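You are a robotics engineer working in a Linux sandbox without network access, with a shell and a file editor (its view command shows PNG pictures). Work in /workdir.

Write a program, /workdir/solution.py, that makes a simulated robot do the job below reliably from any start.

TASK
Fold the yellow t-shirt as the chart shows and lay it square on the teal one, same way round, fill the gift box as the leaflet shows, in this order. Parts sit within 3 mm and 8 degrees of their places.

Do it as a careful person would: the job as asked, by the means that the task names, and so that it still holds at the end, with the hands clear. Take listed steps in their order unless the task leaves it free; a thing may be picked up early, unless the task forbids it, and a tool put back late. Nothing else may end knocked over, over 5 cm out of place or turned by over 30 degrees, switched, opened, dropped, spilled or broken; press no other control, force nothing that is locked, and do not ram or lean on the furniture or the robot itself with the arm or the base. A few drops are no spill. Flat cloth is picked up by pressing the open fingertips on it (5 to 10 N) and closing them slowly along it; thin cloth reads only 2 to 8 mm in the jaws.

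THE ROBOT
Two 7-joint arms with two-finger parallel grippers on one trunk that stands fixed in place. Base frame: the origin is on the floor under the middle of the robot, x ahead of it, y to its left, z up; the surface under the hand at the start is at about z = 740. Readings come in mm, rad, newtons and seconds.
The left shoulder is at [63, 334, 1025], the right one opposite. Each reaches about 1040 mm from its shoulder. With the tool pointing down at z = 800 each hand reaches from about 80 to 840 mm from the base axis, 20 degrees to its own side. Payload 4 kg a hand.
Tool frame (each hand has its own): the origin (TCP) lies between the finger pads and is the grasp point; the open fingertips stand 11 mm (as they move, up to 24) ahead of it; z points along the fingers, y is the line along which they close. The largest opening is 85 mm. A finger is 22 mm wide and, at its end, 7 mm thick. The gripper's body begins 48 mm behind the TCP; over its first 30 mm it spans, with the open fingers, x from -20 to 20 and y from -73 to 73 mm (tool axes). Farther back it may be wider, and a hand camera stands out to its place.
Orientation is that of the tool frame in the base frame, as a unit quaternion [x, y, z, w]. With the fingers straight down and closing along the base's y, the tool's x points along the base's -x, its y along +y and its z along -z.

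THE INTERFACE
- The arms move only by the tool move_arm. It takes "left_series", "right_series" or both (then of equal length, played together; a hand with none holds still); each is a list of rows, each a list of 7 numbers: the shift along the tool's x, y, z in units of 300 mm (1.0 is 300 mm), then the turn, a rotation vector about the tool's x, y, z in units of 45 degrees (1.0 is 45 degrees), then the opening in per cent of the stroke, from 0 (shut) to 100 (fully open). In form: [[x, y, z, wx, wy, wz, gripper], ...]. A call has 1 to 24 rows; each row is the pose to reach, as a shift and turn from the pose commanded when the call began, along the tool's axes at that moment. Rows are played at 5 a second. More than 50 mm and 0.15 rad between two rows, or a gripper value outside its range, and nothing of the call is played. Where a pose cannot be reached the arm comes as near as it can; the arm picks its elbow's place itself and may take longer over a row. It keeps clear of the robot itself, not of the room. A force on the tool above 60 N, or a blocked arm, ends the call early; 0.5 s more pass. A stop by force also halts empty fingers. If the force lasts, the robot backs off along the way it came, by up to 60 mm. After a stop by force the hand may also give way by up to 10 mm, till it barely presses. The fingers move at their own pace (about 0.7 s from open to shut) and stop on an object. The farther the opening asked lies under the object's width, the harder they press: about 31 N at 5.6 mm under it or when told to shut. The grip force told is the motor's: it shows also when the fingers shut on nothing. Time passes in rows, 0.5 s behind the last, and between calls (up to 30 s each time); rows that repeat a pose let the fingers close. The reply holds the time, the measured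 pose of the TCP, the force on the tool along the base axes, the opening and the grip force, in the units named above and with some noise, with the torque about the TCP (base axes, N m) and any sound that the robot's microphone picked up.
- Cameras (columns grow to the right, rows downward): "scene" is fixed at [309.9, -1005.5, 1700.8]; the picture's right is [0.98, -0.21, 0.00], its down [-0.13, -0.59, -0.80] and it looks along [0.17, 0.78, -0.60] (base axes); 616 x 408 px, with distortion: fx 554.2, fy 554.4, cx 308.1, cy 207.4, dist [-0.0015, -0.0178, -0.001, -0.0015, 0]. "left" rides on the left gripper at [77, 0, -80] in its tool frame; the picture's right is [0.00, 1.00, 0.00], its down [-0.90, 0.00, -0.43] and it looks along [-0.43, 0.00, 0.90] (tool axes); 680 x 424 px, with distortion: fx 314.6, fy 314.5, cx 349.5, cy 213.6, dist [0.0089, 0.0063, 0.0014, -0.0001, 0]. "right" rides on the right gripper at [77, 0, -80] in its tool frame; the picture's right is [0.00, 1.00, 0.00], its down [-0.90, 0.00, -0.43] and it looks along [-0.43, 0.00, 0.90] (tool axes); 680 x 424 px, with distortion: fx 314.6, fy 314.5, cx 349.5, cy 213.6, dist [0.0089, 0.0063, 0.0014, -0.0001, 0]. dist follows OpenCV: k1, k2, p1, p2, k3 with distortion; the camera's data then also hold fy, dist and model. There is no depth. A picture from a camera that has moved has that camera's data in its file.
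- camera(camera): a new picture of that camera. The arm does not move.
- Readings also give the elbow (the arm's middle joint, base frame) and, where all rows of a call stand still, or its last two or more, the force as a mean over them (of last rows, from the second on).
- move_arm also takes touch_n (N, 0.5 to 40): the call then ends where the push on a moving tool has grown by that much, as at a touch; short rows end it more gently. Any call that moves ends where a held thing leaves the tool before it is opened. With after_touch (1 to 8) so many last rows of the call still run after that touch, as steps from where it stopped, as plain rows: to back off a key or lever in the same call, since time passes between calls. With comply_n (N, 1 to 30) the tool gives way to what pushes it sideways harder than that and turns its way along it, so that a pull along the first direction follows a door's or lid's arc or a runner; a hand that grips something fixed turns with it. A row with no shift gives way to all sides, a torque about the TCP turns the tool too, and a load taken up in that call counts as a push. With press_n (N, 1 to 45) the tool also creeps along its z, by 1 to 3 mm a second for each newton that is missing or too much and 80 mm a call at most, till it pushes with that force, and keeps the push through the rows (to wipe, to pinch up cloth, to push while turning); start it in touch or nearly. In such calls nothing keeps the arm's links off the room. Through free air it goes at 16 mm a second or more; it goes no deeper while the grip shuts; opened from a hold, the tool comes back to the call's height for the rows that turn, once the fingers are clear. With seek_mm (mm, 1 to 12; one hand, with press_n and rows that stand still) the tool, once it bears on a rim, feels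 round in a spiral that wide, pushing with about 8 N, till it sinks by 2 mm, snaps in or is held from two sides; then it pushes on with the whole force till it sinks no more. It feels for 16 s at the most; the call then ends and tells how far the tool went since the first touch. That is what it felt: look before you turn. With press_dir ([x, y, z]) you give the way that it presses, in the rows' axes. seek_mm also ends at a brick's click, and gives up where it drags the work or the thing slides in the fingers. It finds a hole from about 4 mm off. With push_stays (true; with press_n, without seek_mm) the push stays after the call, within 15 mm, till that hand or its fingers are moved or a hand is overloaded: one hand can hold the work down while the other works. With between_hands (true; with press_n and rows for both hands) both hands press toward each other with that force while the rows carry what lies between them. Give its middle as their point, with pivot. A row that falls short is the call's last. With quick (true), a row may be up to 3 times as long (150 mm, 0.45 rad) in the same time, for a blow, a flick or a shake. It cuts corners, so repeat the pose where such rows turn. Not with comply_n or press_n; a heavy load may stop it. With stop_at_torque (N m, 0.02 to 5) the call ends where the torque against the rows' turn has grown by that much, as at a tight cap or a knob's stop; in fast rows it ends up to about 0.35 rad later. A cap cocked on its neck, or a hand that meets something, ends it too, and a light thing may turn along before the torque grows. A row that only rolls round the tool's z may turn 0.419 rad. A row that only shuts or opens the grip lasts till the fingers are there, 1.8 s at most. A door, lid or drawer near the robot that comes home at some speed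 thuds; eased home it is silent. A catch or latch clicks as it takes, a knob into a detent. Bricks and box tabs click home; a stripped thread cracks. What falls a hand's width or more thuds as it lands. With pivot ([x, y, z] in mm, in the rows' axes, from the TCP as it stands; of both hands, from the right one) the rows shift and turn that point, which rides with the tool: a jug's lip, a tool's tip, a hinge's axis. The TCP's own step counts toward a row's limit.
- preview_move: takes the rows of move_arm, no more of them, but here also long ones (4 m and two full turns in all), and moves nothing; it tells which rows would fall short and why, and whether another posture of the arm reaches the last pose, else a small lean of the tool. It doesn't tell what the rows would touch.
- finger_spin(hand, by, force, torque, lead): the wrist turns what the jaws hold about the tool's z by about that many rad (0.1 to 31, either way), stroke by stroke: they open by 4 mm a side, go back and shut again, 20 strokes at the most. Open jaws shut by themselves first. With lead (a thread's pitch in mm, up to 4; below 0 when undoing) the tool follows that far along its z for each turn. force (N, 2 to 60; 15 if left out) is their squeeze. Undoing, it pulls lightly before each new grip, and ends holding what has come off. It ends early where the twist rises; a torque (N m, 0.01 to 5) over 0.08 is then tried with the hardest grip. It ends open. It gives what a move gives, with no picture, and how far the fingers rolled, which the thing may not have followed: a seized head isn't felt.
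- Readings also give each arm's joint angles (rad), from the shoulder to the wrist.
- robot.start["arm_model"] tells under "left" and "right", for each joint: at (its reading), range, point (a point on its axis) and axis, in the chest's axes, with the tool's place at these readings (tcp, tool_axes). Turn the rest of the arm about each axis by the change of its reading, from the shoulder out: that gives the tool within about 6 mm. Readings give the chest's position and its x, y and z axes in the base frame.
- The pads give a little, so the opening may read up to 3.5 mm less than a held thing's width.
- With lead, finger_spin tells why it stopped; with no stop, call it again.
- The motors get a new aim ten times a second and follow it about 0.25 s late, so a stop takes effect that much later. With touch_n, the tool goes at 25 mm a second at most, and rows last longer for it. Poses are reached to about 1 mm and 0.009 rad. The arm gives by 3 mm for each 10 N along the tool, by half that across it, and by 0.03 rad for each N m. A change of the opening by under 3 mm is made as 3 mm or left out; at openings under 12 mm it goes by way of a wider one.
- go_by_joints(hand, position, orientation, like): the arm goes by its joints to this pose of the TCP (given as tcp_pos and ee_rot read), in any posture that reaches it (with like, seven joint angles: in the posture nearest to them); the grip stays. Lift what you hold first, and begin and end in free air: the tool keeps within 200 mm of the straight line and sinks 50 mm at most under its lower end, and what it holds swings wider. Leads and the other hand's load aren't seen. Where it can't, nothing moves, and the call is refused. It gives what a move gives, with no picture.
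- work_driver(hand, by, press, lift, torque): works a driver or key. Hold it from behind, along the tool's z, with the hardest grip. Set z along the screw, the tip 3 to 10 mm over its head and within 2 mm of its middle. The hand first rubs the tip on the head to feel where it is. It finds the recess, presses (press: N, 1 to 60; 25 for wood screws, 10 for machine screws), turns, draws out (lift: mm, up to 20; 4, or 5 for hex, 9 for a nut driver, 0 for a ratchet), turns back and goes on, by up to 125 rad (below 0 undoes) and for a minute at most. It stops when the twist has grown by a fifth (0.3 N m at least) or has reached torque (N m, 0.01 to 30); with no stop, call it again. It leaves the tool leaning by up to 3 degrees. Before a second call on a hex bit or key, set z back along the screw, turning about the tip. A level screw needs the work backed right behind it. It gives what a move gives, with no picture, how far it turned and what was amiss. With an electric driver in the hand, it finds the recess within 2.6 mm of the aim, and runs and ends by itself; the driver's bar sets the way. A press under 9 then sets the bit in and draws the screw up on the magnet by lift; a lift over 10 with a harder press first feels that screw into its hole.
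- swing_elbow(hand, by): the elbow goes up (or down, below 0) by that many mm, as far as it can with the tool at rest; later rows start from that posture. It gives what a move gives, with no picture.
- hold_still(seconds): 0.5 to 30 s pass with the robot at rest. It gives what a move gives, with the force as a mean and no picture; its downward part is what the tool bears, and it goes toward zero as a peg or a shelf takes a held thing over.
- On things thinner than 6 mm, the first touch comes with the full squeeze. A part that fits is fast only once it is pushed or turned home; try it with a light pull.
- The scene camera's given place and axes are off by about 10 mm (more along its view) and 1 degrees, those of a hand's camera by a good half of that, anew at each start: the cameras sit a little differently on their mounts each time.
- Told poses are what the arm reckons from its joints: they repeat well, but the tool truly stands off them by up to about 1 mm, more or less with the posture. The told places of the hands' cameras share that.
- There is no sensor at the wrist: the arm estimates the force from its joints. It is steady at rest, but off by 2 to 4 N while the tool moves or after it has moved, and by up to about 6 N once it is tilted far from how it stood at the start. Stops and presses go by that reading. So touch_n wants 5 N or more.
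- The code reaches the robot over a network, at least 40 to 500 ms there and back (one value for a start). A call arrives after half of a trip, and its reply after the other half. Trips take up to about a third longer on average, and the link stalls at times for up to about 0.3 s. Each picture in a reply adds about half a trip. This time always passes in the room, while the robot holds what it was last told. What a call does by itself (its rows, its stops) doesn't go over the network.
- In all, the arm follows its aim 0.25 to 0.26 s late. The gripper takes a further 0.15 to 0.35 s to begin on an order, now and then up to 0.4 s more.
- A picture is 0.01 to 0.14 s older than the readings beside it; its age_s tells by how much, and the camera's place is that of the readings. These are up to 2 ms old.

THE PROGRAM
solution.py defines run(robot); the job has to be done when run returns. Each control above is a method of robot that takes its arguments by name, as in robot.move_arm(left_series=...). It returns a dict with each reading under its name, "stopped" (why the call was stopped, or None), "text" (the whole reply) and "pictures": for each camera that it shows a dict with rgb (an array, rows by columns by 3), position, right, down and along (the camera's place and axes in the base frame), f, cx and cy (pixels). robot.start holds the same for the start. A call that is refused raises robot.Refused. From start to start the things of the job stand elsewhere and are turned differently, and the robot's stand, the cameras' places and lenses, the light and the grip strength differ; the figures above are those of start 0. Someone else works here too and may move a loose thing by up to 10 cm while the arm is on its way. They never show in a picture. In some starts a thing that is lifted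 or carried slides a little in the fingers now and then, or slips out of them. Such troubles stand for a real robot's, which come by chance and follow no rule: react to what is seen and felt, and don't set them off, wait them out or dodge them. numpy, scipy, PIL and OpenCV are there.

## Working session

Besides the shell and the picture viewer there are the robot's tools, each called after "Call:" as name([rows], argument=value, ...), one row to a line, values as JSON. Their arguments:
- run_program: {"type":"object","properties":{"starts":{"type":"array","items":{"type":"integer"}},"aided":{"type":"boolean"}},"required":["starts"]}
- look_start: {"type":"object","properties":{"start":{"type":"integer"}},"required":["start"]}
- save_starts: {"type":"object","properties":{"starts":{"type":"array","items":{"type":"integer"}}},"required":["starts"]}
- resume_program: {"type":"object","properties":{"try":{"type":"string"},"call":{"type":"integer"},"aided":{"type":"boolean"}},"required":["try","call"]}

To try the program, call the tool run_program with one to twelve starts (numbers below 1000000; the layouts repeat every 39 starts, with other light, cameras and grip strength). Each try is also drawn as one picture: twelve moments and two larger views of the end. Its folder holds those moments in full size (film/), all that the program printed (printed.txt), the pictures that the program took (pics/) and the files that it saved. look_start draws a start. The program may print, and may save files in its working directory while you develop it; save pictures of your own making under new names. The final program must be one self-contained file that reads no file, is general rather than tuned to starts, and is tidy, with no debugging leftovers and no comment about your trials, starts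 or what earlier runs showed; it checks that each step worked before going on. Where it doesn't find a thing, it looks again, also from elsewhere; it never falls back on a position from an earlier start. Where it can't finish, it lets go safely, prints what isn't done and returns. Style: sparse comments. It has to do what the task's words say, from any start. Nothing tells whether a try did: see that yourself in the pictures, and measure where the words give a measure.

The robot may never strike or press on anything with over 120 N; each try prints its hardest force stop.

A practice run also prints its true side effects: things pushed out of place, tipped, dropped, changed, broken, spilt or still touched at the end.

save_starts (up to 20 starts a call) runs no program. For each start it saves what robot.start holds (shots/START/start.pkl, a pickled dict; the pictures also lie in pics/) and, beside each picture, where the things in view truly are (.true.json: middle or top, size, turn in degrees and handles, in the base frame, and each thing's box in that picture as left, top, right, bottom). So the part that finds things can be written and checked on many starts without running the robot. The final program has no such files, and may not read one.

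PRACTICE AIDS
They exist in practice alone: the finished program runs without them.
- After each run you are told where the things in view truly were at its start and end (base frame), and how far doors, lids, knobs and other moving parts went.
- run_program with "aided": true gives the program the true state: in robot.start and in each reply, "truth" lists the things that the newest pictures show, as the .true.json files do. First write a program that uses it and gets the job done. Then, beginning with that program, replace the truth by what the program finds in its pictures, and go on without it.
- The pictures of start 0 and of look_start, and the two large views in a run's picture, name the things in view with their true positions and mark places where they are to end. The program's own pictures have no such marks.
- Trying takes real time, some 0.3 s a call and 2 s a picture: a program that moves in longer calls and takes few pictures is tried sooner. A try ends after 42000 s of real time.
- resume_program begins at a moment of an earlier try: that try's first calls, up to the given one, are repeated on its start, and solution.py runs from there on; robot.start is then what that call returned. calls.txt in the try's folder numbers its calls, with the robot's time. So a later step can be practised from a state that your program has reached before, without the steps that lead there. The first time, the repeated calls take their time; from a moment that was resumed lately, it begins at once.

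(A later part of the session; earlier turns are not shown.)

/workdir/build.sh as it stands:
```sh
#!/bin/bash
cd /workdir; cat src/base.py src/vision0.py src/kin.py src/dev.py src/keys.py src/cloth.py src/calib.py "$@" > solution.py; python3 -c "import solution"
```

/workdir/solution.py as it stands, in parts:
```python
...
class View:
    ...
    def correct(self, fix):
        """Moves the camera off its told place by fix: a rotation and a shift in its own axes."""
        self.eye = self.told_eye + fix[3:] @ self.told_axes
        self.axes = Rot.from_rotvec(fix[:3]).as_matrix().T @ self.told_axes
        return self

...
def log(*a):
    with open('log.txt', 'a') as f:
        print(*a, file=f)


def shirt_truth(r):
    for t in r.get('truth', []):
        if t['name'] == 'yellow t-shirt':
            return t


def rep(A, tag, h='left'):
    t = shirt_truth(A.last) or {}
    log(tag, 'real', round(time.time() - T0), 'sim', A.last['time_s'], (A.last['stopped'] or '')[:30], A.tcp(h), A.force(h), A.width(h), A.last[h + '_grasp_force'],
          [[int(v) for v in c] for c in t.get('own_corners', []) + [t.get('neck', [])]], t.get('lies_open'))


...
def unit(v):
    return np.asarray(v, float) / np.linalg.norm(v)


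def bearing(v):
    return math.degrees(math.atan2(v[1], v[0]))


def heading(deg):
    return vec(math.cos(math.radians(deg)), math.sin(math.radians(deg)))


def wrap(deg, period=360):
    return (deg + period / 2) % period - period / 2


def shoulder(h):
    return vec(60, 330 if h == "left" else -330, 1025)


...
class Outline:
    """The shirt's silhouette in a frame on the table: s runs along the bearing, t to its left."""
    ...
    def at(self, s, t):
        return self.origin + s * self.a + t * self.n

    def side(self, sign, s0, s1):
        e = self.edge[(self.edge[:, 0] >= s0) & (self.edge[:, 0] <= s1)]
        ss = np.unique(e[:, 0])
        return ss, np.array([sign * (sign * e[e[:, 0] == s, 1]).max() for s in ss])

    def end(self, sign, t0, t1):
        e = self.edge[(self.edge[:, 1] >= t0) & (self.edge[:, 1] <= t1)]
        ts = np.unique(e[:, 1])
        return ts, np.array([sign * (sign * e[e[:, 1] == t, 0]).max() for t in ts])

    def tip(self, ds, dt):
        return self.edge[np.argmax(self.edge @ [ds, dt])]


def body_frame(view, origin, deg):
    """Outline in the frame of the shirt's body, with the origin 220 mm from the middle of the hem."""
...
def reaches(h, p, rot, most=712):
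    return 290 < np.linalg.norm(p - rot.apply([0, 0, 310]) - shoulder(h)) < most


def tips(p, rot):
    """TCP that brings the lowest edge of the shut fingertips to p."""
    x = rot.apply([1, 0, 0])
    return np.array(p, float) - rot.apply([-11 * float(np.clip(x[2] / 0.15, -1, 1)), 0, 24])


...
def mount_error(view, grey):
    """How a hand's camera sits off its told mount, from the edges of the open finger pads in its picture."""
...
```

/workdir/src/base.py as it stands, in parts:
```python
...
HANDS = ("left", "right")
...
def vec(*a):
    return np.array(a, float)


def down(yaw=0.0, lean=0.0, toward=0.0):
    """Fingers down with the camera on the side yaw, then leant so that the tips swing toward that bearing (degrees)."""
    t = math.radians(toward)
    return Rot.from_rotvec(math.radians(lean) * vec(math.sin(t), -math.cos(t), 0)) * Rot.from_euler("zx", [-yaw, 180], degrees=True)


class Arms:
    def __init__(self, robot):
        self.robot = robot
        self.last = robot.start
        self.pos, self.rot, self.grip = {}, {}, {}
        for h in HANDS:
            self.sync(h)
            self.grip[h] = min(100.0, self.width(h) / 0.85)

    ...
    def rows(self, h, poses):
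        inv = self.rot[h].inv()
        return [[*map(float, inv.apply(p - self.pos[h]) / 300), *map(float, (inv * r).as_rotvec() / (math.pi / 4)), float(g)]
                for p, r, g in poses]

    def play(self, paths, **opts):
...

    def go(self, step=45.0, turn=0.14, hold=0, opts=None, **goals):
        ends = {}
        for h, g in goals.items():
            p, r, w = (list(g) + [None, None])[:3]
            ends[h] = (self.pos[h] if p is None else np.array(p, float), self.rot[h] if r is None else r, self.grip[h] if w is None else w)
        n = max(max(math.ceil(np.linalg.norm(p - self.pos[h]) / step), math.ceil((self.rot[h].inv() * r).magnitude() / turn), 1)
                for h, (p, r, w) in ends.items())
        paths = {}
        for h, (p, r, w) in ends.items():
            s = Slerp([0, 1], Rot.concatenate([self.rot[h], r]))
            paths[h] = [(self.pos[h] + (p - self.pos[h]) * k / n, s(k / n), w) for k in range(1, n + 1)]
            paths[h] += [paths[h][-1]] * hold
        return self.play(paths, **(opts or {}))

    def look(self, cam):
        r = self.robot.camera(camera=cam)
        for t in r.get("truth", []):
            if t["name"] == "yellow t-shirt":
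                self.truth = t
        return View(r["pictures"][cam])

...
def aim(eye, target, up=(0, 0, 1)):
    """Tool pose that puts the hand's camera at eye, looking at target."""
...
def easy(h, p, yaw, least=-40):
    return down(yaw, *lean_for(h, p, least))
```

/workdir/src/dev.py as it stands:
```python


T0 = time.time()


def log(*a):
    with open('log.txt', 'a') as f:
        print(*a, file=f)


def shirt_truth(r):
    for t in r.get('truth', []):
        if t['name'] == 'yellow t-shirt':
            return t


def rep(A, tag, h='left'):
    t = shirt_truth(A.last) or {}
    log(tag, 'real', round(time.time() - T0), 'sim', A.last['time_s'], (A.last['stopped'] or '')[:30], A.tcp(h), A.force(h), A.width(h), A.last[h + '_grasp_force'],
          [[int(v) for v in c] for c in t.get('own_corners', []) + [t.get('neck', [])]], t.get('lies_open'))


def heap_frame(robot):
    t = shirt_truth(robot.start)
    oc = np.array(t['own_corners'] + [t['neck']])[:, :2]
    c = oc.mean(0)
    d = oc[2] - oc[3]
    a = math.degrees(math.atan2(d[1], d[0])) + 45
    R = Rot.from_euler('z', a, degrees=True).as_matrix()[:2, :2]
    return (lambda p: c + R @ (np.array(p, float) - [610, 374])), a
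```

View /workdir/view/a.png

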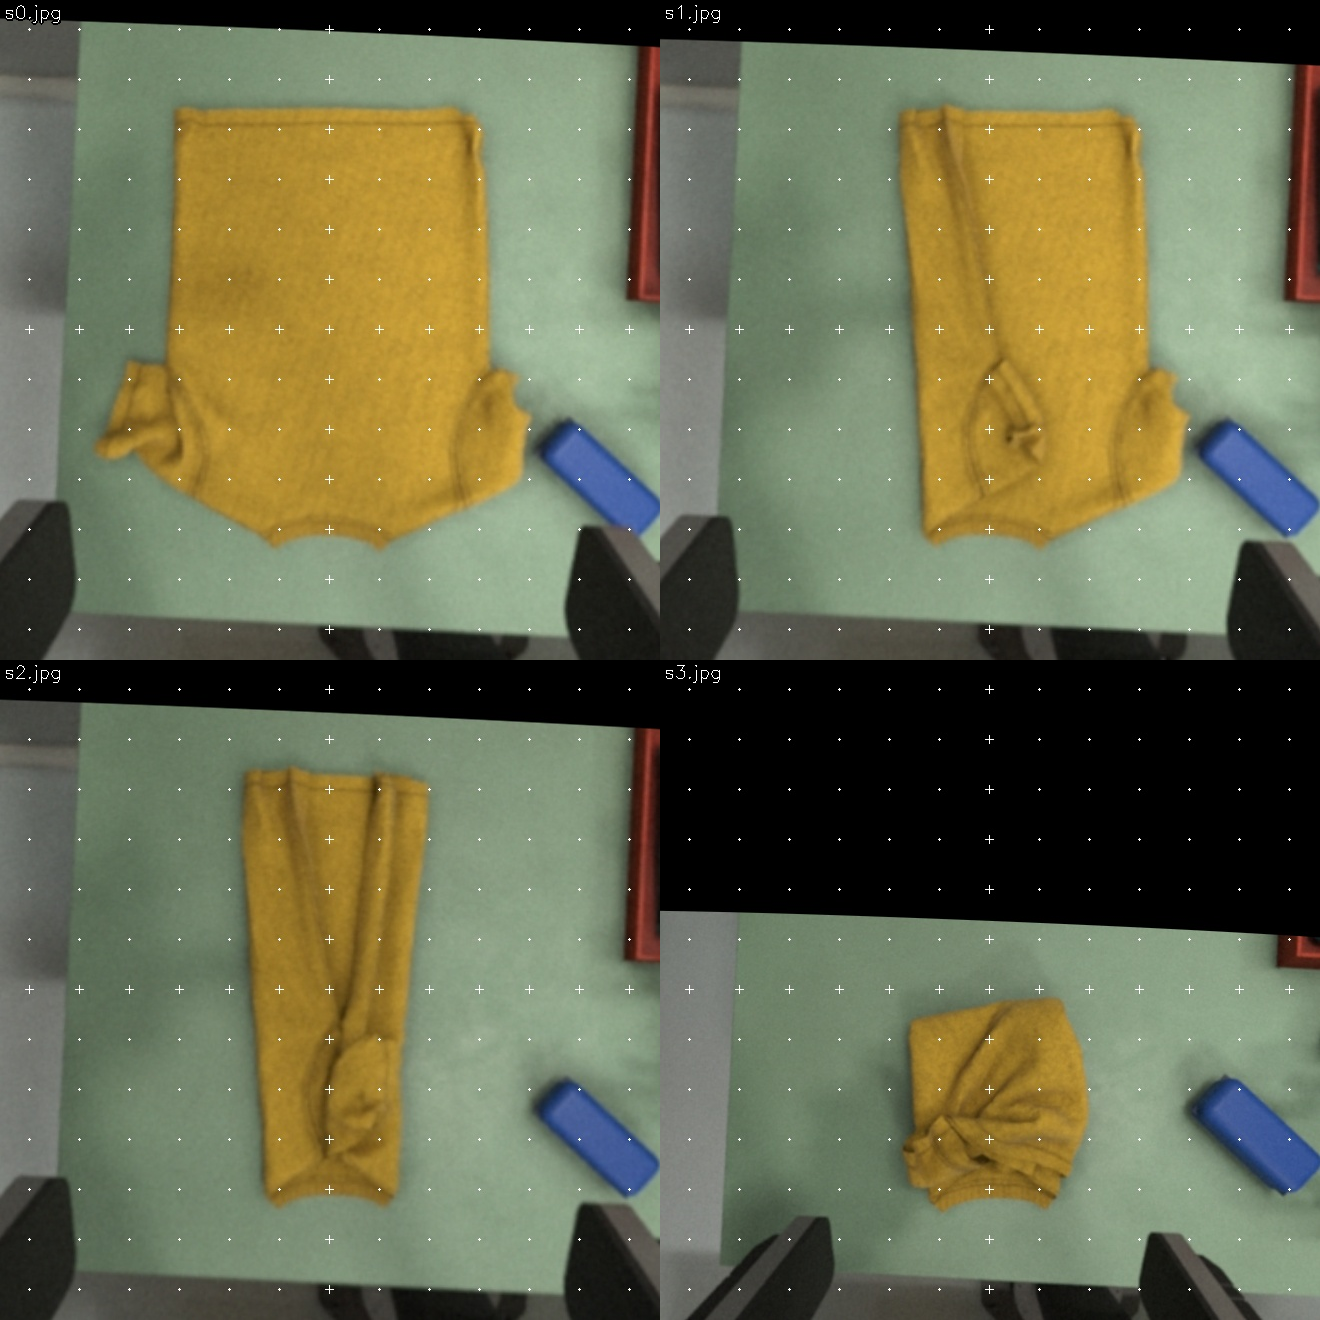

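View /workdir/runs/015_start25/film.png

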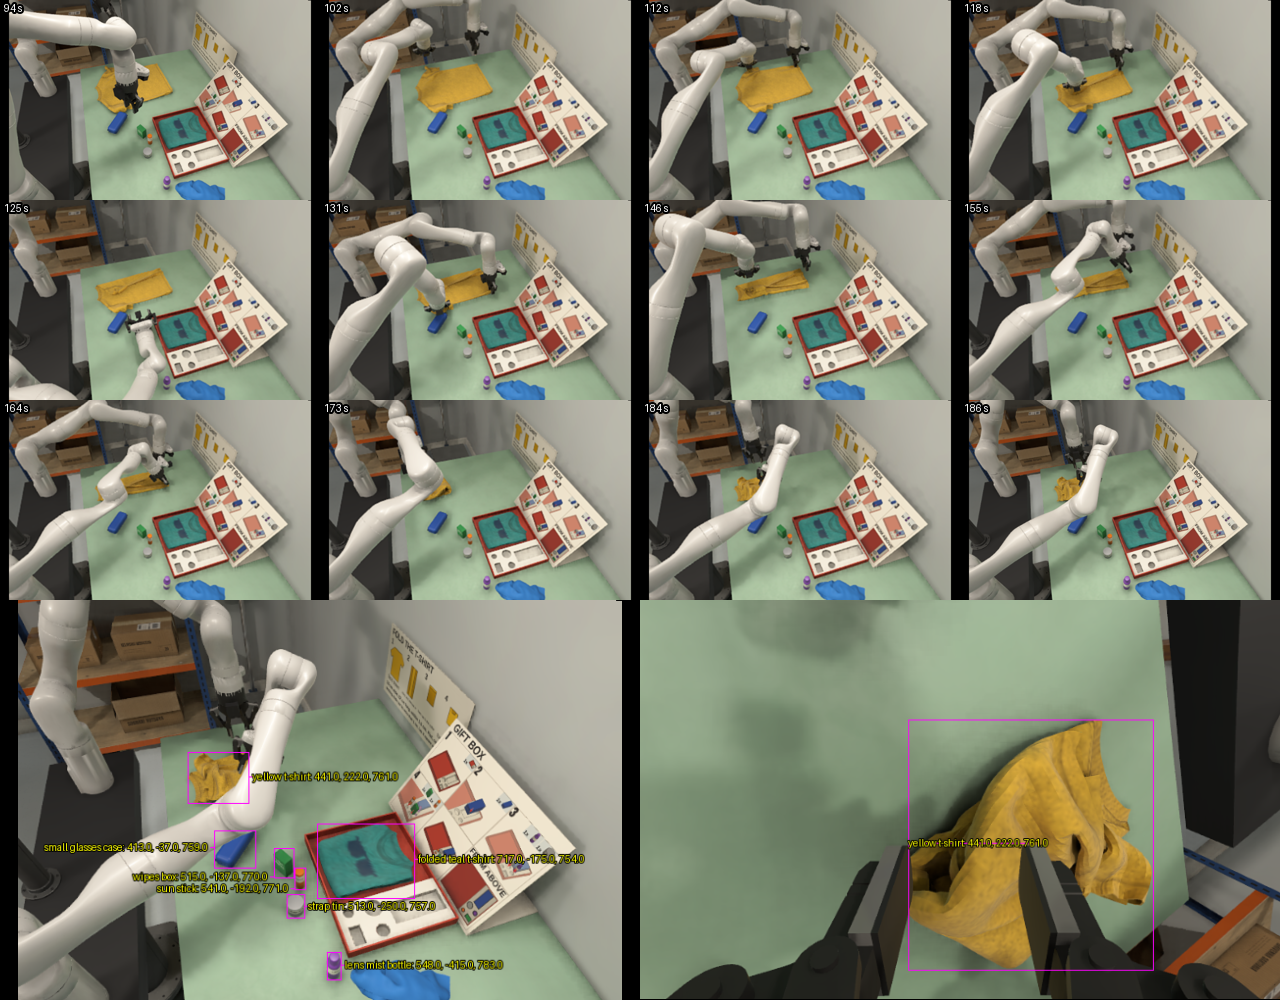

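```bash
cd /workdir; cat src/exp7.py; echo ------; cat src/exp10.py; cat runs/011_start25/log.txt | cut -c1-220; cat runs/011_start25/calls.txt | cut -c1-120 | head -50
```

```text
def squeeze(A, hs):
    for k in range(4):
        for h in hs: rep(A, 'squeeze', h)
        weak = [h for h in hs if A.last[h + '_grasp_force'] < 12]
        if not weak:
            return
        A.play({h: [(A.pos[h], A.rot[h], g) for g in (4, 0)] for h in weak})

def run(robot):
    A = Arms(robot)
    H, a = heap_frame(robot)
    n = which(robot); bx, by = STARTS[n][1]
    k = [12, 25, 31, 26].index(n)
    yc = by + 470; front = bx - 470
    p = H((532, 404))
    A.ready('left', [*p, 950], down(-10 + a))
    A.ready('right', [520, -200, 1050], down(0))
    A.go(right=([540, yc-420, 1030], down(90, 100, 90)), left=([*p, 800], None, 40))
    A.go(left=([*p, 766.5], None, 40), step=20); rep(A, 'down')
    q, r = A.pos['left'], A.rot['left']
    A.play({'left': [(q, r, g) for g in [[0], [30, 20, 0], [0], [28, 15, 0]][k]]}); rep(A, 'shut')
    A.go(left=(q + vec(0, 0, 6), None))
    squeeze(A, ['left'])
    A.go(left=([*p, 1000], None)); rep(A, 'up')
    yaw = [-75, 20][k % 2]
    A.go(left=([540, yc-40, 1380], down(yaw, 45, yaw*0.25)), hold=8); rep(A, 'lift')
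    A.look('right')
    c = np.array(A.truth['own_corners'][2])
    g = c + vec(0, 5 if k % 2 else 12, 20)
    A.go(right=(g - vec(0, 100, -15), down(90, 80, 90), 70)); A.look('right')
    c = np.array(A.truth['own_corners'][2])
    g = c + vec(0, 5 if k % 2 else 12, 20)
    A.go(right=(g, None), step=35, hold=1); A.look('right')
    A.go(right=(None, None, 0)); squeeze(A, ['right'])
    xs = front + 520
    A.go(left=([600, yc + 130, 1280], down(-90, 30, -20)), right=([600, yc - 150, 1080], down(90, 50, 70)))
    half = 200
    def two(x, z, half, yl=-90, yr=90, **kw):
        pl, pr = [x, yc + half, z], [x, yc - half, z]
        A.go(left=(pl, easy('left', pl, yl)), right=(pr, easy('right', pr, yr)), **kw)
    two(xs, 1100, half, hold=2); rep(A, 'spread'); rep(A, 'spread', 'right')
    A.look('scene')
    two(xs - 30, 1020, half, step=35)
    two(xs - 300, 830, half, step=40)
    two(front + 120, 790, half, step=40); rep(A, 'laid')
    A.go(left=(None, None, 50), right=(None, None, 50))
    A.go(left=(A.pos['left'] + vec(0, 20, 120), None), right=(A.pos['right'] + vec(0, -20, 120), None))
    A.go(left=([front+260, yc, 1120], down(0, 25, 0), 100), right=([480, yc-350, 1000], down(30))); rep(A, 'look')
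    A.look('left')
    c = np.array(A.truth['own_corners'])
    cs = sorted(c[:2], key=lambda p: -p[1])
    u = (cs[0] - cs[1]); u[2] = 0; u /= np.linalg.norm(u); v = vec(-u[1], u[0], 0)
    pl, pr = cs[0] - u * 14 + v * 10, cs[1] + u * 14 + v * 10
    ll, bl = lean_for('left', [*pl[:2], 766]); lr, br = lean_for('right', [*pr[:2], 766])
    def at(p, lean, b, dz):
        s, c = math.sin(math.radians(lean)), math.cos(math.radians(lean))
        off = 24 * s - (8 * c if lean > 5 else 0)
        return vec(p[0] - off * math.cos(math.radians(b)), p[1] - off * math.sin(math.radians(b)), 742 + 24 * c + 8 * abs(s) + dz), down(b, lean, b)
    log('leans', ll, bl, lr, br)
    A.go(left=(*at(pl, ll, bl, 40), 40), right=(*at(pr, lr, br, 40), 40))
    A.go(left=at(pl, ll, bl, 0), right=at(pr, lr, br, 0), step=20); rep(A, 'down'); rep(A, 'down', 'right')
    A.go(left=(None, None, 0), right=(None, None, 0))
    A.go(left=(A.pos['left'] + vec(0, 0, 6), None), right=(A.pos['right'] + vec(0, 0, 6), None)); squeeze(A, HANDS)
    A.look('left'); A.look('right')
    half = 122
    two(front + 300, 1000, half, -20, 40)
    two(max(front + 60, 330), 1200, half, -20, 40, hold=3); rep(A, 'hang'); rep(A, 'hang', 'right')
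    A.look('scene')
    two(max(front + 100, 370), 1090, half, -20, 40, step=35)
    two(front + 420, 830, half, -10, 35, step=40)
    two(front + 500, 785, half, -10, 35, step=40); rep(A, 'laid')
    A.go(left=(None, None, 50), right=(None, None, 50))
    A.go(left=(A.pos['left'] + vec(0, 20, 120), None), right=(A.pos['right'] + vec(0, -20, 120), None))
    A.go(left=([front+270, yc, 1150], down(0, 25, 0), 100), right=([480, yc-400, 1000], down(30))); rep(A, 'look')
    A.look('left')
------


def gaze(eye, target, roll):
    pos, rot = aim(eye, target, np.r_[heading(roll), 0.3])
    rot = rot * Rot.from_euler('y', -10, degrees=True)
    return np.array(eye, float) - rot.apply([77, 0, -80]), rot


def run(robot):
    A = Arms(robot)
    n = which(robot); bx, by = STARTS[n][1]
    seen = {t['name']: t for t in robot.start['truth']}
    def look(h, tag):
        r = robot.camera(camera=h)
        for t in r.get('truth', []): seen[t['name']] = t
        log('PIC', tag, h, A.last[h + '_tcp_pos'], A.last[h + '_ee_rot'], r['pictures'][h].get('age_s'))
    for h, y in (('left', 280), ('right', -250)):
        A.ready(h, *gaze([450, y, 1380], [450, y, 740], 0))
    look('left', 'survey'); look('right', 'survey')
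    T = vec(bx + 20, by + 20, 770)
    for h in ('right', 'left'):
        b = bearing(T - shoulder(h)); R = Rot.from_euler('z', b, degrees=True)
        for off, roll in (((-200, 0, 380), 0), ((-230, 170, 270), -80), ((-330, 0, 230), 0), ((-230, -170, 270), 80), ((-120, 0, 260), 20)):
            A.go(**{h: gaze(T + R.apply(off), T, b + roll)}, hold=1); look(h, 'cal')
        if h == 'right':
            for p in ((bx + 40, by - 104), (bx - 55, by - 104)):
                r = stance(h, [vec(*p, 860)], 0); A.go(right=([*p, 900], r), hold=1); look(h, 'pocket')
            pv = robot.preview_move(right_series=A.rows(h, [(vec(1300, -300, 800), down(0), 100)])); log(pv.keys(), pv['text'])
            pv = robot.preview_move(right_series=A.rows(h, [(vec(500, -300, 900), down(0), 100)])); log(pv['text'])
            pv = robot.preview_move(right_series=A.rows(h, [(vec(400, -100, 1000), down(0), 100), (A.pos['left'], down(0), 100)])); log(pv['text'])
            A.go(right=([380, -450, 1050], down(0)))
    c = np.array(seen['yellow t-shirt']['centre'], float)
    for d in ((-60, 0), (-130, 60), (-130, -60)):
        A.go(left=gaze([c[0] + d[0], c[1] + d[1], 1100], c, 0), hold=1); look('left', 'heap')
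    A.go(left=([380, 450, 1050], down(0)))
    for name in ('small glasses case', 'strap tin', 'lens mist bottle', 'sun stick', 'wipes box'):
        if name not in seen: continue
        c = np.array(seen[name]['centre'], float)
        h = 'right' if c[1] < 50 else 'left'
        A.go(**{h: gaze([c[0], c[1], 1020], c, bearing(c - shoulder(h)))}, hold=1); look(h, name.split()[-1])
        A.go(**{h: ([400, 400 if h == 'left' else -400, 1000], down(0))})
    import json; json.dump(seen, open('seen.json', 'w'))
down real 18 sim 20.1  [658.8 339.5 766.8] [0.2 0.4 1.3] 34.6 0.4 [[690, 275, 750], [717, 272, 741], [727, 209, 741], [675, 349, 741], [775, 296, 743]] 0.22
shut real 109 sim 27.6  [658.  339.5 767.8] [0.6 0.9 1.9] 6.8 10.2 [[689, 275, 750], [716, 272, 741], [727, 209, 741], [665, 338, 740], [774, 297, 743]] 0.22
squeeze real 121 sim 28.6  [657.6 339.8 772.5] [ 0.6  0.4 -2.2] 6.8 10.4 [[689, 275, 751], [716, 272, 741], [727, 209, 741], [665, 337, 741], [774, 297, 743]] 0.22
squeeze real 137 sim 29.9  [657.6 339.8 772.6] [ 0.5  0.3 -2.3] 5.7 30.2 [[689, 275, 751], [716, 272, 741], [727, 209, 741], [665, 336, 741], [773, 297, 743]] 0.22
up real 170 sim 32.6  [657.3 339.4 999.8] [-1.7  0.2 -1.9] 5.7 30.1 [[680, 306, 742], [718, 281, 741], [727, 209, 741], [664, 335, 968], [715, 328, 757]] 0.17
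lift real 227 sim 36.9  [ 540.5  199.8 1379. ] [-0.6 -0.9 -1.6] 5.3 29.6 [[625, 214, 1093], [568, 253, 938], [577, 192, 947], [569, 202, 1358], [650, 163, 1152]] 0.13
squeeze real 367 sim 47.5  [580.4 202.1 968.1] [ 0.6 -1.1  1. ] 2.7 10.1 [[620, 215, 1094], [565, 267, 940], [584, 210, 942], [569, 203, 1359], [651, 173, 1151]] 0.12
squeeze real 391 sim 49.0  [580.4 202.1 968.1] [ 0.6 -1.1  1.1] 2.3 38.1 [[620, 215, 1094], [565, 267, 939], [584, 210, 943], [569, 203, 1359], [651, 175, 1151]] 0.12
spread real 480 sim 55.6  [ 770.3  439.8 1100. ] [-1.   1.  -0.6] 5.3 28.2 [[785, 404, 790], [780, 106, 788], [780, 21, 1085], [783, 433, 1066], [820, 191, 1025]] 0.19
spread real 480 sim 55.6  [ 769.9   40.7 1099.8] [0.8 1.8 1.4] 2.3 38.0 [[785, 404, 790], [780, 106, 788], [780, 21, 1085], [783, 433, 1066], [820, 191, 1025]] 0.19
laid real 571 sim 61.8  [370.6 439.7 790.9] [ 0.1 -1.4 -0.5] 4.9 27.7 [[655, 411, 742], [660, 94, 745], [372, 16, 778], [373, 432, 754], [451, 196, 760]] 0.65
look real 594 sim 68.6  [ 510.2  239.4 1120. ] [-1.8 -0.8 -0.9] 85.1 0.1 [[655, 411, 742], [660, 94, 745], [372, 13, 760], [375, 430, 743], [460, 197, 758]] 0.67
leans 0 6.516082320457467 6 36.58941264357698
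down real 601 sim 72.5  [644.8 396.6 766. ] [-1.7 -0.6  0.2] 34.6 0.1 [[655, 411, 742], [660, 94, 741], [372, 13, 760], [375, 430, 743], [460, 197, 758]] 0.67
down real 601 sim 72.5  [654.1 111.6 767.1] [ 0.5 -0.4  1. ] 34.6 0.0 [[655, 411, 742], [660, 94, 741], [372, 13, 760], [375, 430, 743], [460, 197, 758]] 0.67
squeeze real 627 sim 75.5  [645.5 396.4 771.5] [-1.6 -1.8 -0.4] 3.0 37.6 [[657, 398, 747], [649, 106, 746], [375, 12, 759], [378, 427, 743], [466, 195, 757]] 0.65
squeeze real 627 sim 75.5  [654.4 111.2 772.8] [-0.9  2.  -0.4] 2.7 37.7 [[657, 398, 747], [649, 106, 746], [375, 12, 759], [378, 427, 743], [466, 195, 757]] 0.65
hang real 676 sim 80.7  [ 329.5  362.2 1199.3] [-0.6 -0.9 -1. ] 3.0 38.0 [[341, 358, 1174], [324, 113, 1173], [342, 84, 851], [308, 420, 844], [324, 233, 776]] 0.15
hang real 676 sim 80.7  [ 329.6  117.5 1199.8] [ 0.   0.2 -0.9] 2.7 37.4 [[341, 358, 1174], [324, 113, 1173], [342, 84, 851], [308, 420, 844], [324, 233, 776]] 0.15
laid real 739 sim 87.5  [749.4 361.8 785. ] [-0.7 -0.4 -1.7] 3.0 37.2 [[761, 360, 761], [750, 118, 758], [460, 59, 741], [411, 447, 762], [339, 225, 742]] 0.91
look real 757 sim 94.4  [ 519.8  240.1 1149.9] [-1.4  0.3 -1.4] 84.7 0.0 [[758, 399, 742], [762, 97, 745], [460, 59, 741], [410, 447, 761], [339, 224, 742]] 0.94
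1 6.3 s go_by_joints
2 14.8 s go_by_joints
3 19.0 s move_arm
4 20.1 s move_arm
5 27.6 s move_arm
6 28.6 s move_arm
7 29.9 s move_arm
8 32.6 s move_arm
9 36.9 s move_arm
10 37.2 s camera
11 39.4 s move_arm
12 39.8 s camera
13 41.5 s move_arm
14 41.7 s camera
15 47.5 s move_arm
16 49.0 s move_arm
17 53.3 s move_arm
18 55.6 s move_arm
19 55.8 s camera
20 57.3 s move_arm
21 60.6 s move_arm
22 61.8 s move_arm
23 64.0 s move_arm
24 65.3 s move_arm
25 68.6 s move_arm
26 68.8 s camera
27 71.5 s move_arm
28 72.5 s move_arm
29 74.7 s move_arm
30 75.5 s move_arm
31 75.7 s camera
32 75.9 s camera
33 78.0 s move_arm
34 80.7 s move_arm
35 80.9 s camera
36 82.4 s move_arm
37 85.4 s move_arm
38 87.5 s move_arm
39 89.8 s move_arm
40 91.4 s move_arm
41 94.4 s move_arm
42 94.5 s camera
```

View /workdir/runs/011_start25/film.png

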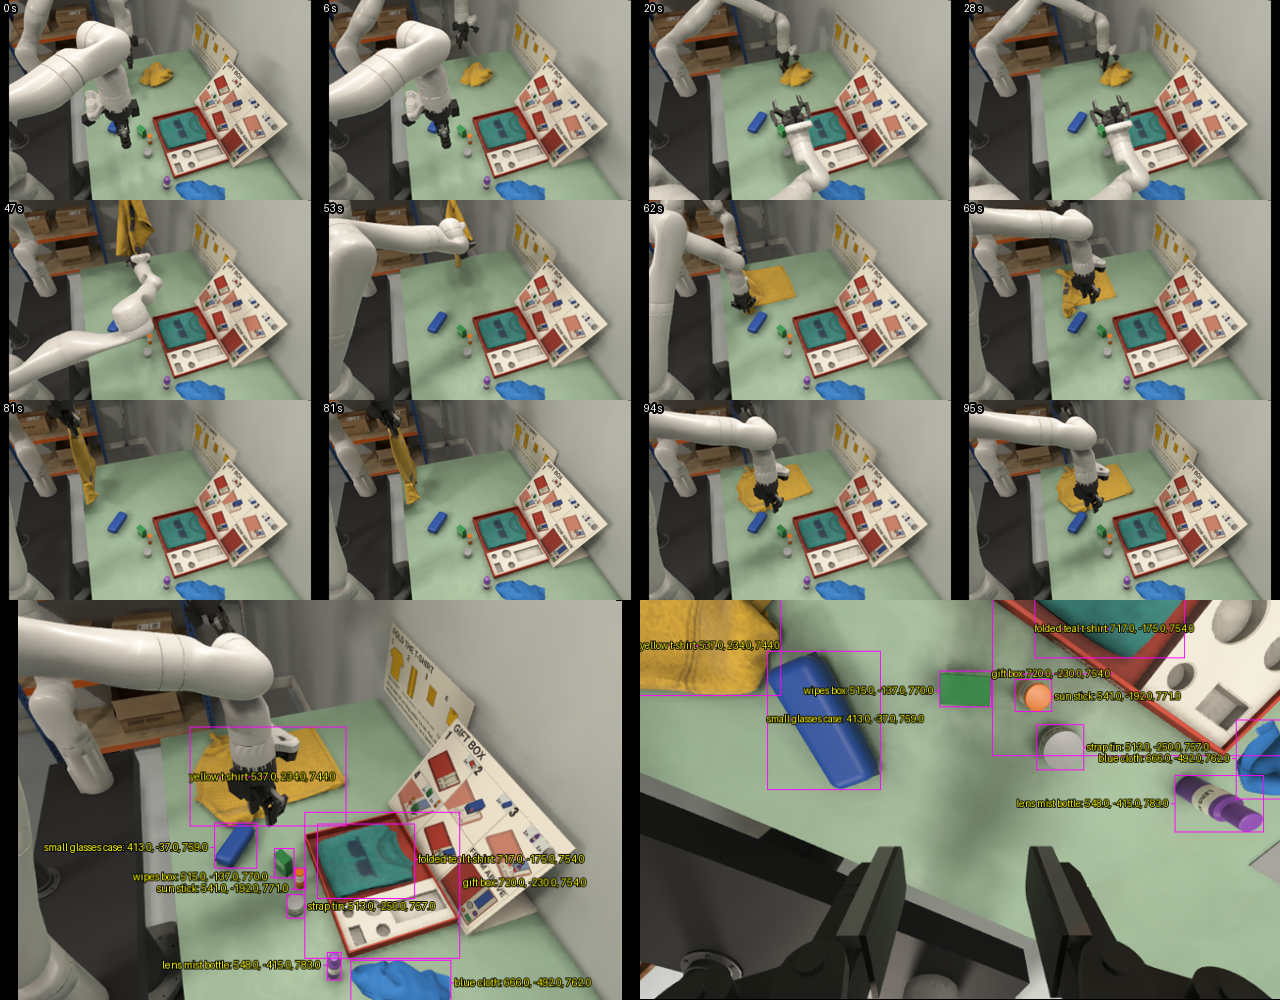

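```bash
cd /workdir; python3 - <<'E'
import re
s=open('src/base.py').read()
old=s[s.index("    def go(self"):s.index("    def look(self")]
new='''    def line(self, h, start, end, n):
        (p0, r0), (p1, r1) = start, end
        (y0, s0), (y1, s1) = posture(h, p0, r0), posture(h, p1, r1)
        return [(p0 + (p1 - p0) * f, Rot.from_rotvec(s0 + (s1 - s0) * f) * down(y0 + (y1 - y0) * f)) for f in np.arange(1, n + 1) / n]

    def go(self, step=45.0, turn=0.14, hold=0, opts=None, **goals):
        ends, n = {}, 1
        for h, g in goals.items():
            p, r, w = (list(g) + [None, None])[:3]
            p, r = self.pos[h] if p is None else np.array(p, float), self.rot[h] if r is None else r
            ends[h] = (p, r, self.grip[h] if w is None else w)
            fine = Rot.concatenate([self.rot[h]] + [q for _, q in self.line(h, (self.pos[h], self.rot[h]), (p, r), 8)])
            n = max(n, math.ceil(np.linalg.norm(p - self.pos[h]) / step), math.ceil(8 * (fine[:-1].inv() * fine[1:]).magnitude().max() / turn))
        paths = {h: [(*pose, w) for pose in self.line(h, (self.pos[h], self.rot[h]), (p, r), n)] + [(p, r, w)] * hold for h, (p, r, w) in ends.items()}
        return self.play(paths, **(opts or {}))

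'''
s=s.replace(old,new)
s=s.replace('''class Arms:''','''def posture(h, p, rot):
    """Yaw, counted without passing the wrist's end, and the rotation vector of the lean."""
    z = rot.apply([0, 0, 1])
    swing = vec(z[1], -z[0], 0) * math.acos(np.clip(-z[2], -1, 1)) / max(math.hypot(z[0], z[1]), 1e-9)
    out = bearing(p - shoulder(h))
    return out + wrap(bearing((Rot.from_rotvec(-swing) * rot).apply([1, 0, 0])) - out), swing


class Arms:''')
open('src/base.py','w').write(s)
E
cat > src/exp12.py <<'E'


def save(name, o):
    im = o.rgb[::-1, ::-1, ::-1].copy()
    for s in range(-300, 301, 50):
        for t in range(-300, 301, 50):
            cv2.drawMarker(im, (o.span - 1 - t, o.span - 1 - s), (255, 255, 255), cv2.MARKER_CROSS, 9 if s == 0 or t == 0 else 3, 1)
    cv2.imwrite(name + '.jpg', im)


SNAP = [0]
def snap(A, tag, *cams):
    for c in cams:
        v = A.look(c); SNAP[0] += 1
        cv2.imwrite('p%02d_%s_%s.jpg' % (SNAP[0], tag, c), v.rgb[:, :, ::-1])
    return v


def gaze(eye, target, roll):
    pos, rot = aim(eye, target, np.r_[heading(roll), 0.3])
    rot = rot * Rot.from_euler('y', -10, degrees=True)
    return np.array(eye, float) - rot.apply([77, 0, -80]), rot


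def survey(A, c, z=1370, tag='sv'):
    A.go(left=(*gaze([c[0] - 20, c[1], z], [c[0] + 10, c[1], 740], 0), 100), right=(*gaze([c[0] - 40, c[1] - 300, 900], [c[0], c[1], 740], 90), 100), step=49, turn=0.149)
    snap(A, tag, 'right')
    r = A.robot.camera(camera='left'); v = View(r['pictures']['left'])
    if not hasattr(A, 'fix'):
        A.fix = mount_error(View(r['pictures']['left']), cv2.cvtColor(v.rgb, cv2.COLOR_RGB2GRAY).astype(np.float32)); log('fix', A.fix)
    t = shirt_truth(r); log('truth', {k: t[k] for k in ('centre', 'top_z', 'lies_open')}, 'sim', r.get('time_s'))
    return v.correct(A.fix)


def stances(h, points, across, least=0):
    """Grips with a level closing line that reach all the points, with how far that line is off the wanted one."""
    out = bearing(np.mean(points, 0) - shoulder(h))
    found = []
    for off in range(-165, 181, 15):
        yaw = across + 90 + off
        if abs(wrap(yaw - out)) <= 115:
            for lean in range(least, 56, 4):
                rot = down(yaw, lean, yaw)
                if all(reaches(h, tips(p, rot), rot) for p in points):
                    found.append((abs(wrap(off, 180)) + 0.4 * lean + 0.1 * abs(wrap(yaw - out)), abs(wrap(off, 180)), yaw, lean))
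                    break
    return sorted(found)


def clear(A, paths):
    t = A.robot.preview_move(**{h + '_series': A.rows(h, p) for h, p in paths.items()})['text']
    log('preview', t[:250].replace('\n', ' '))
    return 'every row is in reach' in t


def pinch(A, grips, opening=40):
    A.go(**{h: (tips(p + vec(0, 0, 45), r), r, opening) for h, (p, r, d) in grips.items()})
    A.go(**{h: (tips(p, r), r) for h, (p, r, d) in grips.items()}, step=20)
    for h in grips: rep(A, 'down', h)
    A.play({h: [(A.pos[h] + d * f, A.rot[h], g * opening) for f, g in ((0, .66), (.33, .33), (.66, 0), (1, 0))] for h, (p, r, d) in grips.items()})
    A.go(**{h: (A.pos[h] + vec(0, 0, 6), None) for h in grips})
    for h in grips: rep(A, 'up6', h)
    weak = [h for h in grips if A.last[h + '_grasp_force'] < 12]
    if weak:
        A.play({h: [(A.pos[h], A.rot[h], g) for g in (4, 0)] for h in weak})
        for h in weak: rep(A, 'squeezed', h)


def arc(p, q, r0, r1, n=12, rise=0.8):
    d = np.linalg.norm((q - p)[:2]); hgt = q[2] - p[2]
    R = (d * d + hgt * hgt) / (2 * d); end = math.pi - math.asin(hgt / R); u = np.r_[unit((q - p)[:2]), 0]
    sl = Slerp([0, 1], Rot.concatenate([r0, r1])); out = []
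    for k in range(1, n + 1):
        f = end * k / n
        x = p + u * R * (1 - math.cos(f)) + vec(0, 0, max(R * math.sin(f) * (1 - (1 - rise) * math.sin(math.pi * k / n)), 6))
        out.append((tips(x, sl(k / n)), sl(k / n), 0))
    return out


def choose(A, options, build):
    pairs = sorted(itertools.product(options['left'][:4], options['right'][:8]), key=lambda p: p[0][0] + p[1][0])
    for pair in pairs[:14]:
        plans = {h: build(h, off, down(yaw, lean, yaw)) for h, (_, off, yaw, lean) in zip(HANDS, pair)}
        paths = {}
        for h, ((p, r, d), path) in plans.items():
            paths[h] = [(*x, 40) for x in A.line(h, (A.pos[h], A.rot[h]), (tips(p + vec(0, 0, 100), r), r), 3)] + [(tips(p, r), r, 40)] + path[1::2]
        log('try', pair)
        if clear(A, paths):
            return plans
    raise RuntimeError('no stance')


def sides(A, o, deg):
    c = o.origin
    P = lambda s, t, z=742.5: np.r_[o.at(s, t), z]
    for k in (1, -1):
        hem = o.tip(1, k); sl = o.tip(-0.2, k)
        hem = vec(np.median(o.end(1, *sorted((110 * k, 135 * k)))[1]), np.median(o.side(k, hem[0] - 40, hem[0] - 20)[1]))
        ss, ts = o.side(k, -135, -75)
        sl = vec(-105, k * np.percentile(k * ts, 40))
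        log('hem', hem, 'sleeve', sl)
        pts = {'left': hem - [20, 13 * k], 'right': sl - [0, 14 * k]}
        inward = np.r_[-k * o.n, 0]
        line = {'left': 88, 'right': 93}
        def build(h, off, r):
            s, t = pts[h]
            y = r.apply([0, 1, 0]); d = y * (y @ inward) * 15
            free = max(abs(t) - d @ inward - line[h] - 9 - 50 * math.sin(math.radians(off)) ** 2, 22)
            q = P(s, k * (line[h] - math.sqrt(free ** 2 - 18 ** 2)), 768)
            return (P(s, t), r, d), arc(P(s, t) + d, q, r, r)
        options = {h: stances(h, [P(*pts[h]), P(pts[h][0], 0, 790)], deg + 90) for h in HANDS}
        plans = choose(A, options, build)
        A.go(**{h: (tips(g[0] + vec(0, 0, 100), g[1]), g[1], 40) for h, (g, path) in plans.items()})
        pinch(A, {h: g for h, (g, path) in plans.items()})
        A.play({h: path for h, (g, path) in plans.items()})
        log('ends', [(h, ((A.pos[h] + A.rot[h].apply([0, 0, 24]))[:2] - c) @ o.n) for h in HANDS])
        snap(A, 'held', 'left', 'right')
        A.go(left=(None, None, 40), right=(None, None, 40))
        A.go(**{h: (A.pos[h] + 10 * inward + vec(0, 0, 50), None) for h in HANDS})
        snap(A, 'let', 'left', 'right')
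        A.go(**{h: (tips(P(pts[h][0], k * 115, 800), A.rot[h]), None, 0) for h in HANDS})
        A.go(**{h: (tips(P(pts[h][0], k * 105, 763), A.rot[h]), None, 0) for h in HANDS})
        A.go(**{h: (tips(P(pts[h][0], k * {'left': 15, 'right': -20}[h], 763), A.rot[h]), None, 0) for h in HANDS}, step=20)
        A.go(**{h: (A.pos[h] + vec(0, 0, 70), None) for h in HANDS})
        v = survey(A, c)
        o = Outline(v, c, deg, z=748); save('s%d' % (2 - (k > 0)), o)
        log('sides', [[int(np.median(o.side(k, s, s + 20)[1])) for k in (1, -1)] for s in (-180, -100, 0, 100, 180)], 'ends', o.tip(1, 0), o.tip(-1, 0))
    return o


def hem_up(A, o, deg):
    c = o.origin
    P = lambda s, t, z=742.5: np.r_[o.at(s, t), z]
    hem = np.median(o.end(1, -60, 60)[1]); top = o.tip(-1, 0)[0]
    pts = {h: vec(hem - 13, np.median(o.side(k, hem - 40, hem - 15)[1]) - 18 * k) for h, k in zip(HANDS, (1, -1))}
    back = np.r_[-o.a, 0]; fold = top + 222
    def build(h, off, r):
        s, t = pts[h]
        y = r.apply([0, 1, 0]); d = y * (y @ back) * 15
        free = s - d @ back - fold - 18 - 50 * math.sin(math.radians(off)) ** 2
        q = P(fold - math.sqrt(free ** 2 - 30 ** 2), t + d[:2] @ o.n, 790)
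        return (P(s, t), r, d), arc(P(s, t) + d, q, r, down(posture(h, P(s, t), r)[0]), 16, 0.75)
    plans = choose(A, {h: stances(h, [P(*pts[h])], deg) for h in HANDS}, build)
    A.go(**{h: (tips(g[0] + vec(0, 0, 100), g[1]), g[1], 40) for h, (g, path) in plans.items()})
    pinch(A, {h: g for h, (g, path) in plans.items()})
    A.play({h: path[:8] for h, (g, path) in plans.items()})
    snap(A, 'mid', 'left', 'right', 'scene')
    A.play({h: path[8:] for h, (g, path) in plans.items()})
    snap(A, 'held', 'left', 'right')
    A.go(left=(None, None, 40), right=(None, None, 40))
    A.go(**{h: (A.pos[h] + 45 * back - vec(0, 0, 6), None) for h in HANDS}, step=20)
    A.go(**{h: (A.pos[h] + vec(0, 0, 70), None) for h in HANDS})
    v = survey(A, o.at(-110, 0), z=1150)
    o = Outline(v, c, deg, z=755); save('s3', o)
    return o


def turn_over(A, o, deg, bx, by):
    P = lambda s, t, z=742.5: np.r_[o.at(s, t), z]
    top = o.tip(-1, 0)[0]; fold = np.median(o.end(1, -60, 60)[1])
    log('packet', top, fold, [[int(np.median(o.side(k, s, s + 20)[1])) for k in (1, -1)] for s in (-190, -120, -50)])
    back = np.r_[-o.a, 0]
    pts = {}
    for h, k in zip(HANDS, (1, -1)):
        t = np.median(o.side(k, fold - 50, fold - 20)[1]) - 18 * k
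        pts[h] = vec(np.median(o.end(1, t - 10, t + 10)[1]) - 10, t)
    def build(h, off, r):
        y = r.apply([0, 1, 0]); d = y * (y @ back) * 17
        p = P(*pts[h], 748)
        return (p, r, d), [(tips(p + d + vec(-40, 0, 300) * f, r), r, 0) for f in (.25, .5, .75, 1)]
    plans = choose(A, {h: stances(h, [P(*pts[h])], deg) for h in HANDS}, build)
    A.go(**{h: (tips(g[0] + vec(0, 0, 100), g[1]), g[1], 50) for h, (g, path) in plans.items()})
    pinch(A, {h: g for h, (g, path) in plans.items()}, 50)
    snap(A, 'pk', 'left', 'right')
    half = np.linalg.norm(A.pos['left'] - A.pos['right']) / 2 + 2
    yaws = {h: posture(h, A.pos[h], A.rot[h])[0] - deg for h in HANDS}
    L = fold - top - 25
    def two(x, y, z, **kw):
        g = {}
        for h, k in (('left', 1), ('right', -1)):
            p = vec(x, y + k * half, z); r = easy(h, p + vec(0, 0, 24), yaws[h]); g[h] = (p - r.apply([0, 0, 24]), r)
        A.go(**g, **kw)
    m = o.at(fold - 30, 0)
    two(m[0] - 50, m[1], 742 + 130, step=35)
    two(m[0] - 110, m[1], 742 + 330, step=35, hold=2); rep(A, 'hang'); rep(A, 'hang', 'right')
    snap(A, 'hang', 'scene', 'left', 'right')
    near, yt = bx - 3 - 111, by + 55
    two(near + 100, yt, 770 + L + 90)
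    two(near + 232, yt, 770 + L + 25, hold=3); snap(A, 'over', 'scene')
    two(near + 20, yt, 770 + 40, step=25); rep(A, 'laid'); rep(A, 'laid', 'right')
    snap(A, 'laid', 'left', 'right', 'scene')
    A.go(left=(None, None, 45), right=(None, None, 45))
    A.go(**{h: (A.pos[h] + vec(-20, 0, 90), None) for h in HANDS})
    A.go(left=(*gaze([bx - 100, yt + 330, 930], [bx, yt, 770], -90), 100), right=(*gaze([bx - 30, yt, 1130], [bx, yt, 770], 0), 100))
    v = snap(A, 'end', 'left', 'right'); log('truth', A.truth)
    save('s4', Outline(v, vec(bx - 3, yt), 0, z=785))


def run(robot):
    A = Arms(robot)
    c, deg = vec(560, 232), 3
    v = survey(A, c)
    o, deg = body_frame(v, c, deg); save('s0', o)
    o = sides(A, o, deg)
    o = hem_up(A, o, deg)
    turn_over(A, o, deg, 720, -230)
E
./build.sh src/exp12.py; python3 - <<'E'
import sys; sys.path.insert(0,'/workdir')
from solution import *
for h,p,a in (('right',[[455,430,742],[455,232,790]],92),('right',[[455,50,742],[455,232,790]],92),('left',[[760,90,742],[760,232,790]],92),('right',[[765,160,742]],2),('left',[[765,300,742]],2)):
    print(h,stances(h,np.array(p,float),a))
for yaw in (0,100,-100):
  r=down(yaw,30,50); print(posture('left',vec(500,300,800),r))
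import pickle
s=pickle.load(open('shots/0/start.pkl','rb')); print(s['arm_model']['left']['range'],s['arm_model']['right']['range'])
E
```

```text
right [(38.41383293813038, 15.0, 17, 48), (47.11383293813038, 30.0, 32, 36), (59.01383293813038, 45.0, 47, 32), (71.48616706186962, 60.0, 62, 28), (89.58616706186962, 75.0, 77, 32), (98.98616706186962, 75.0, 107, 48), (107.68616706186963, 90.0, 92, 36)]
right [(4.801541747340185, 0.0, 362, 0), (18.30154174734019, 15.0, 17, 0), (21.301541747340185, 15.0, 347, 0), (31.80154174734019, 30.0, 32, 0), (37.80154174734018, 30.0, 332, 0), (40.19845825265982, 30.0, 152, 0), (45.30154174734019, 45.0, 47, 0), (53.69845825265982, 45.0, 137, 0), (54.30154174734018, 45.0, 317, 0), (61.19845825265981, 60.0, 62, 0), (67.19845825265982, 60.0, 122, 0), (70.80154174734018, 60.0, 302, 0), (77.69845825265982, 75.0, 77, 0), (80.69845825265982, 75.0, 107, 0), (94.19845825265982, 90.0, 92, 0)]
left [(4.757310141395033, 0.0, 362, 8), (18.25731014139503, 15.0, 347, 8), (22.85731014139504, 15.0, 17, 12), (34.64268985860497, 30.0, 332, 8), (39.35731014139503, 30.0, 32, 12), (51.14268985860497, 45.0, 317, 8), (57.45731014139504, 45.0, 47, 16), (69.24268985860496, 60.0, 302, 12), (85.74268985860496, 75.0, 287, 12), (105.44268985860496, 90.0, 272, 20)]
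right [(36.81993294987125, 15.0, 77, 44), (47.11993294987125, 30.0, 62, 36), (59.01993294987125, 45.0, 47, 32), (71.48006705012875, 60.0, 32, 28), (89.58006705012875, 75.0, 17, 32), (107.68006705012876, 90.0, 2, 36)]
left [(8.556335175318987, 0.0, 272, 0), (9.443664824681013, 0.0, 92, 0), (22.056335175318985, 15.0, -73, 0), (22.943664824681015, 15.0, 77, 0), (25.056335175318985, 15.0, 257, 0), (25.943664824681015, 15.0, 107, 0), (35.556335175318985, 30.0, -58, 0), (36.443664824681015, 30.0, 62, 0), (49.056335175318985, 45.0, -43, 0), (49.943664824681015, 45.0, 47, 0), (62.556335175318985, 60.0, -28, 0), (63.443664824681015, 60.0, 32, 0), (76.05633517531899, 75.0, -13, 0), (76.94366482468101, 75.0, 17, 0), (90.44366482468101, 90.0, 2, 0)]
(-7.105427357601002e-15, array([ 0.40109993, -0.33656281,  0.        ]))
(99.99999999999997, array([ 0.40109993, -0.33656281,  0.        ]))
(-99.99999999999997, array([ 0.40109993, -0.33656281,  0.        ]))
[[-3.05433, 3.05433], [-2.19911, 2.19911], [-3.05433, 3.05433], [0.03491, 2.53073], [-3.05433, 3.05433], [-2.04204, 2.04204], [-3.05433, 3.05433]] [[-3.05433, 3.05433], [-2.19911, 2.19911], [-3.05433, 3.05433], [0.03491, 2.53073], [-3.05433, 3.05433], [-2.04204, 2.04204], [-3.05433, 3.05433]]
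```

```bash
cd /workdir; sed -i 's/for pair in pairs\[:14\]:/for pair in pairs:/' src/exp12.py; ./build.sh src/exp12.py
```

```text
(no output)
```

Call:
resume_program(try="011_start25", call=42, aided=true)

```text
start 25: the program crashed; ended at 112 s after 11 calls; force stops 0; side effects: none; picture: runs/016_start25/film.png
truly, at the start (base frame, mm): yellow t-shirt middle [724.0, 265.0, 761.0], its own corners (two of the hem, then the upper outer ends) [[690.0, 274.0, 750.0], [717.0, 272.0, 741.0], [727.0, 209.0, 741.0], [674.0, 349.0, 741.0]], the middle of its top edge [776.0, 296.0, 743.0], 23% lying open; small glasses case middle [413.0, -37.0, 759.0], turned -40.0 degrees; strap tin middle [513.0, -250.0, 757.0], turned -79.0 degrees; lens mist bottle middle [548.0, -415.0, 783.0], turned -48.0 degrees; sun stick middle [541.0, -192.0, 771.0], turned 50.0 degrees; wipes box middle [515.0, -137.0, 770.0], turned 117.0 degrees; blue cloth middle [666.0, -492.0, 762.0], its own corners [[679.0, -545.0, 740.0], [778.0, -497.0, 740.0], [721.0, -546.0, 771.0], [630.0, -425.0, 740.0]], 20% lying open; folded teal t-shirt middle [717.0, -175.0, 754.0], turned -90.0 degrees; gift box middle [720.0, -230.0, 754.0], turned -90.0 degrees
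truly, at the end (base frame, mm): yellow t-shirt middle [537.0, 234.0, 744.0], its own corners (two of the hem, then the upper outer ends) [[758.0, 399.0, 742.0], [762.0, 97.0, 745.0], [460.0, 59.0, 741.0], [410.0, 447.0, 761.0]], the middle of its top edge [339.0, 224.0, 742.0], 94% lying open; small glasses case middle [413.0, -37.0, 759.0], turned -40.0 degrees; strap tin middle [513.0, -250.0, 757.0], turned -79.0 degrees; lens mist bottle middle [548.0, -415.0, 783.0], turned -48.0 degrees; sun stick middle [541.0, -192.0, 771.0], turned 50.0 degrees; wipes box middle [518.0, -140.0, 770.0], turned 117.0 degrees
Traceback (most recent call last):
  File "solution.py", line 608, in run
    o = sides(A, o, deg)
  File "solution.py", line 519, in sides
    A.play({h: path for h, (g, path) in plans.items()})
    ~~~~~~^^^^^^^^^^^^^^^^^^^^^^^^^^^^^^^^^^^^^^^^^^^^^
  File "solution.py", line 65, in play
    self.last = self.robot.move_arm(**{h + "_series": self.rows(h, p) for h, p in part.items()}, **opts)
                ~~~~~~~~~~~~~~~~~~~^^^^^^^^^^^^^^^^^^^^^^^^^^^^^^^^^^^^^^^^^^^^^^^^^^^^^^^^^^^^^^^^^^^^^
Refused: row 1 steps farther than a row can; nothing moved
```

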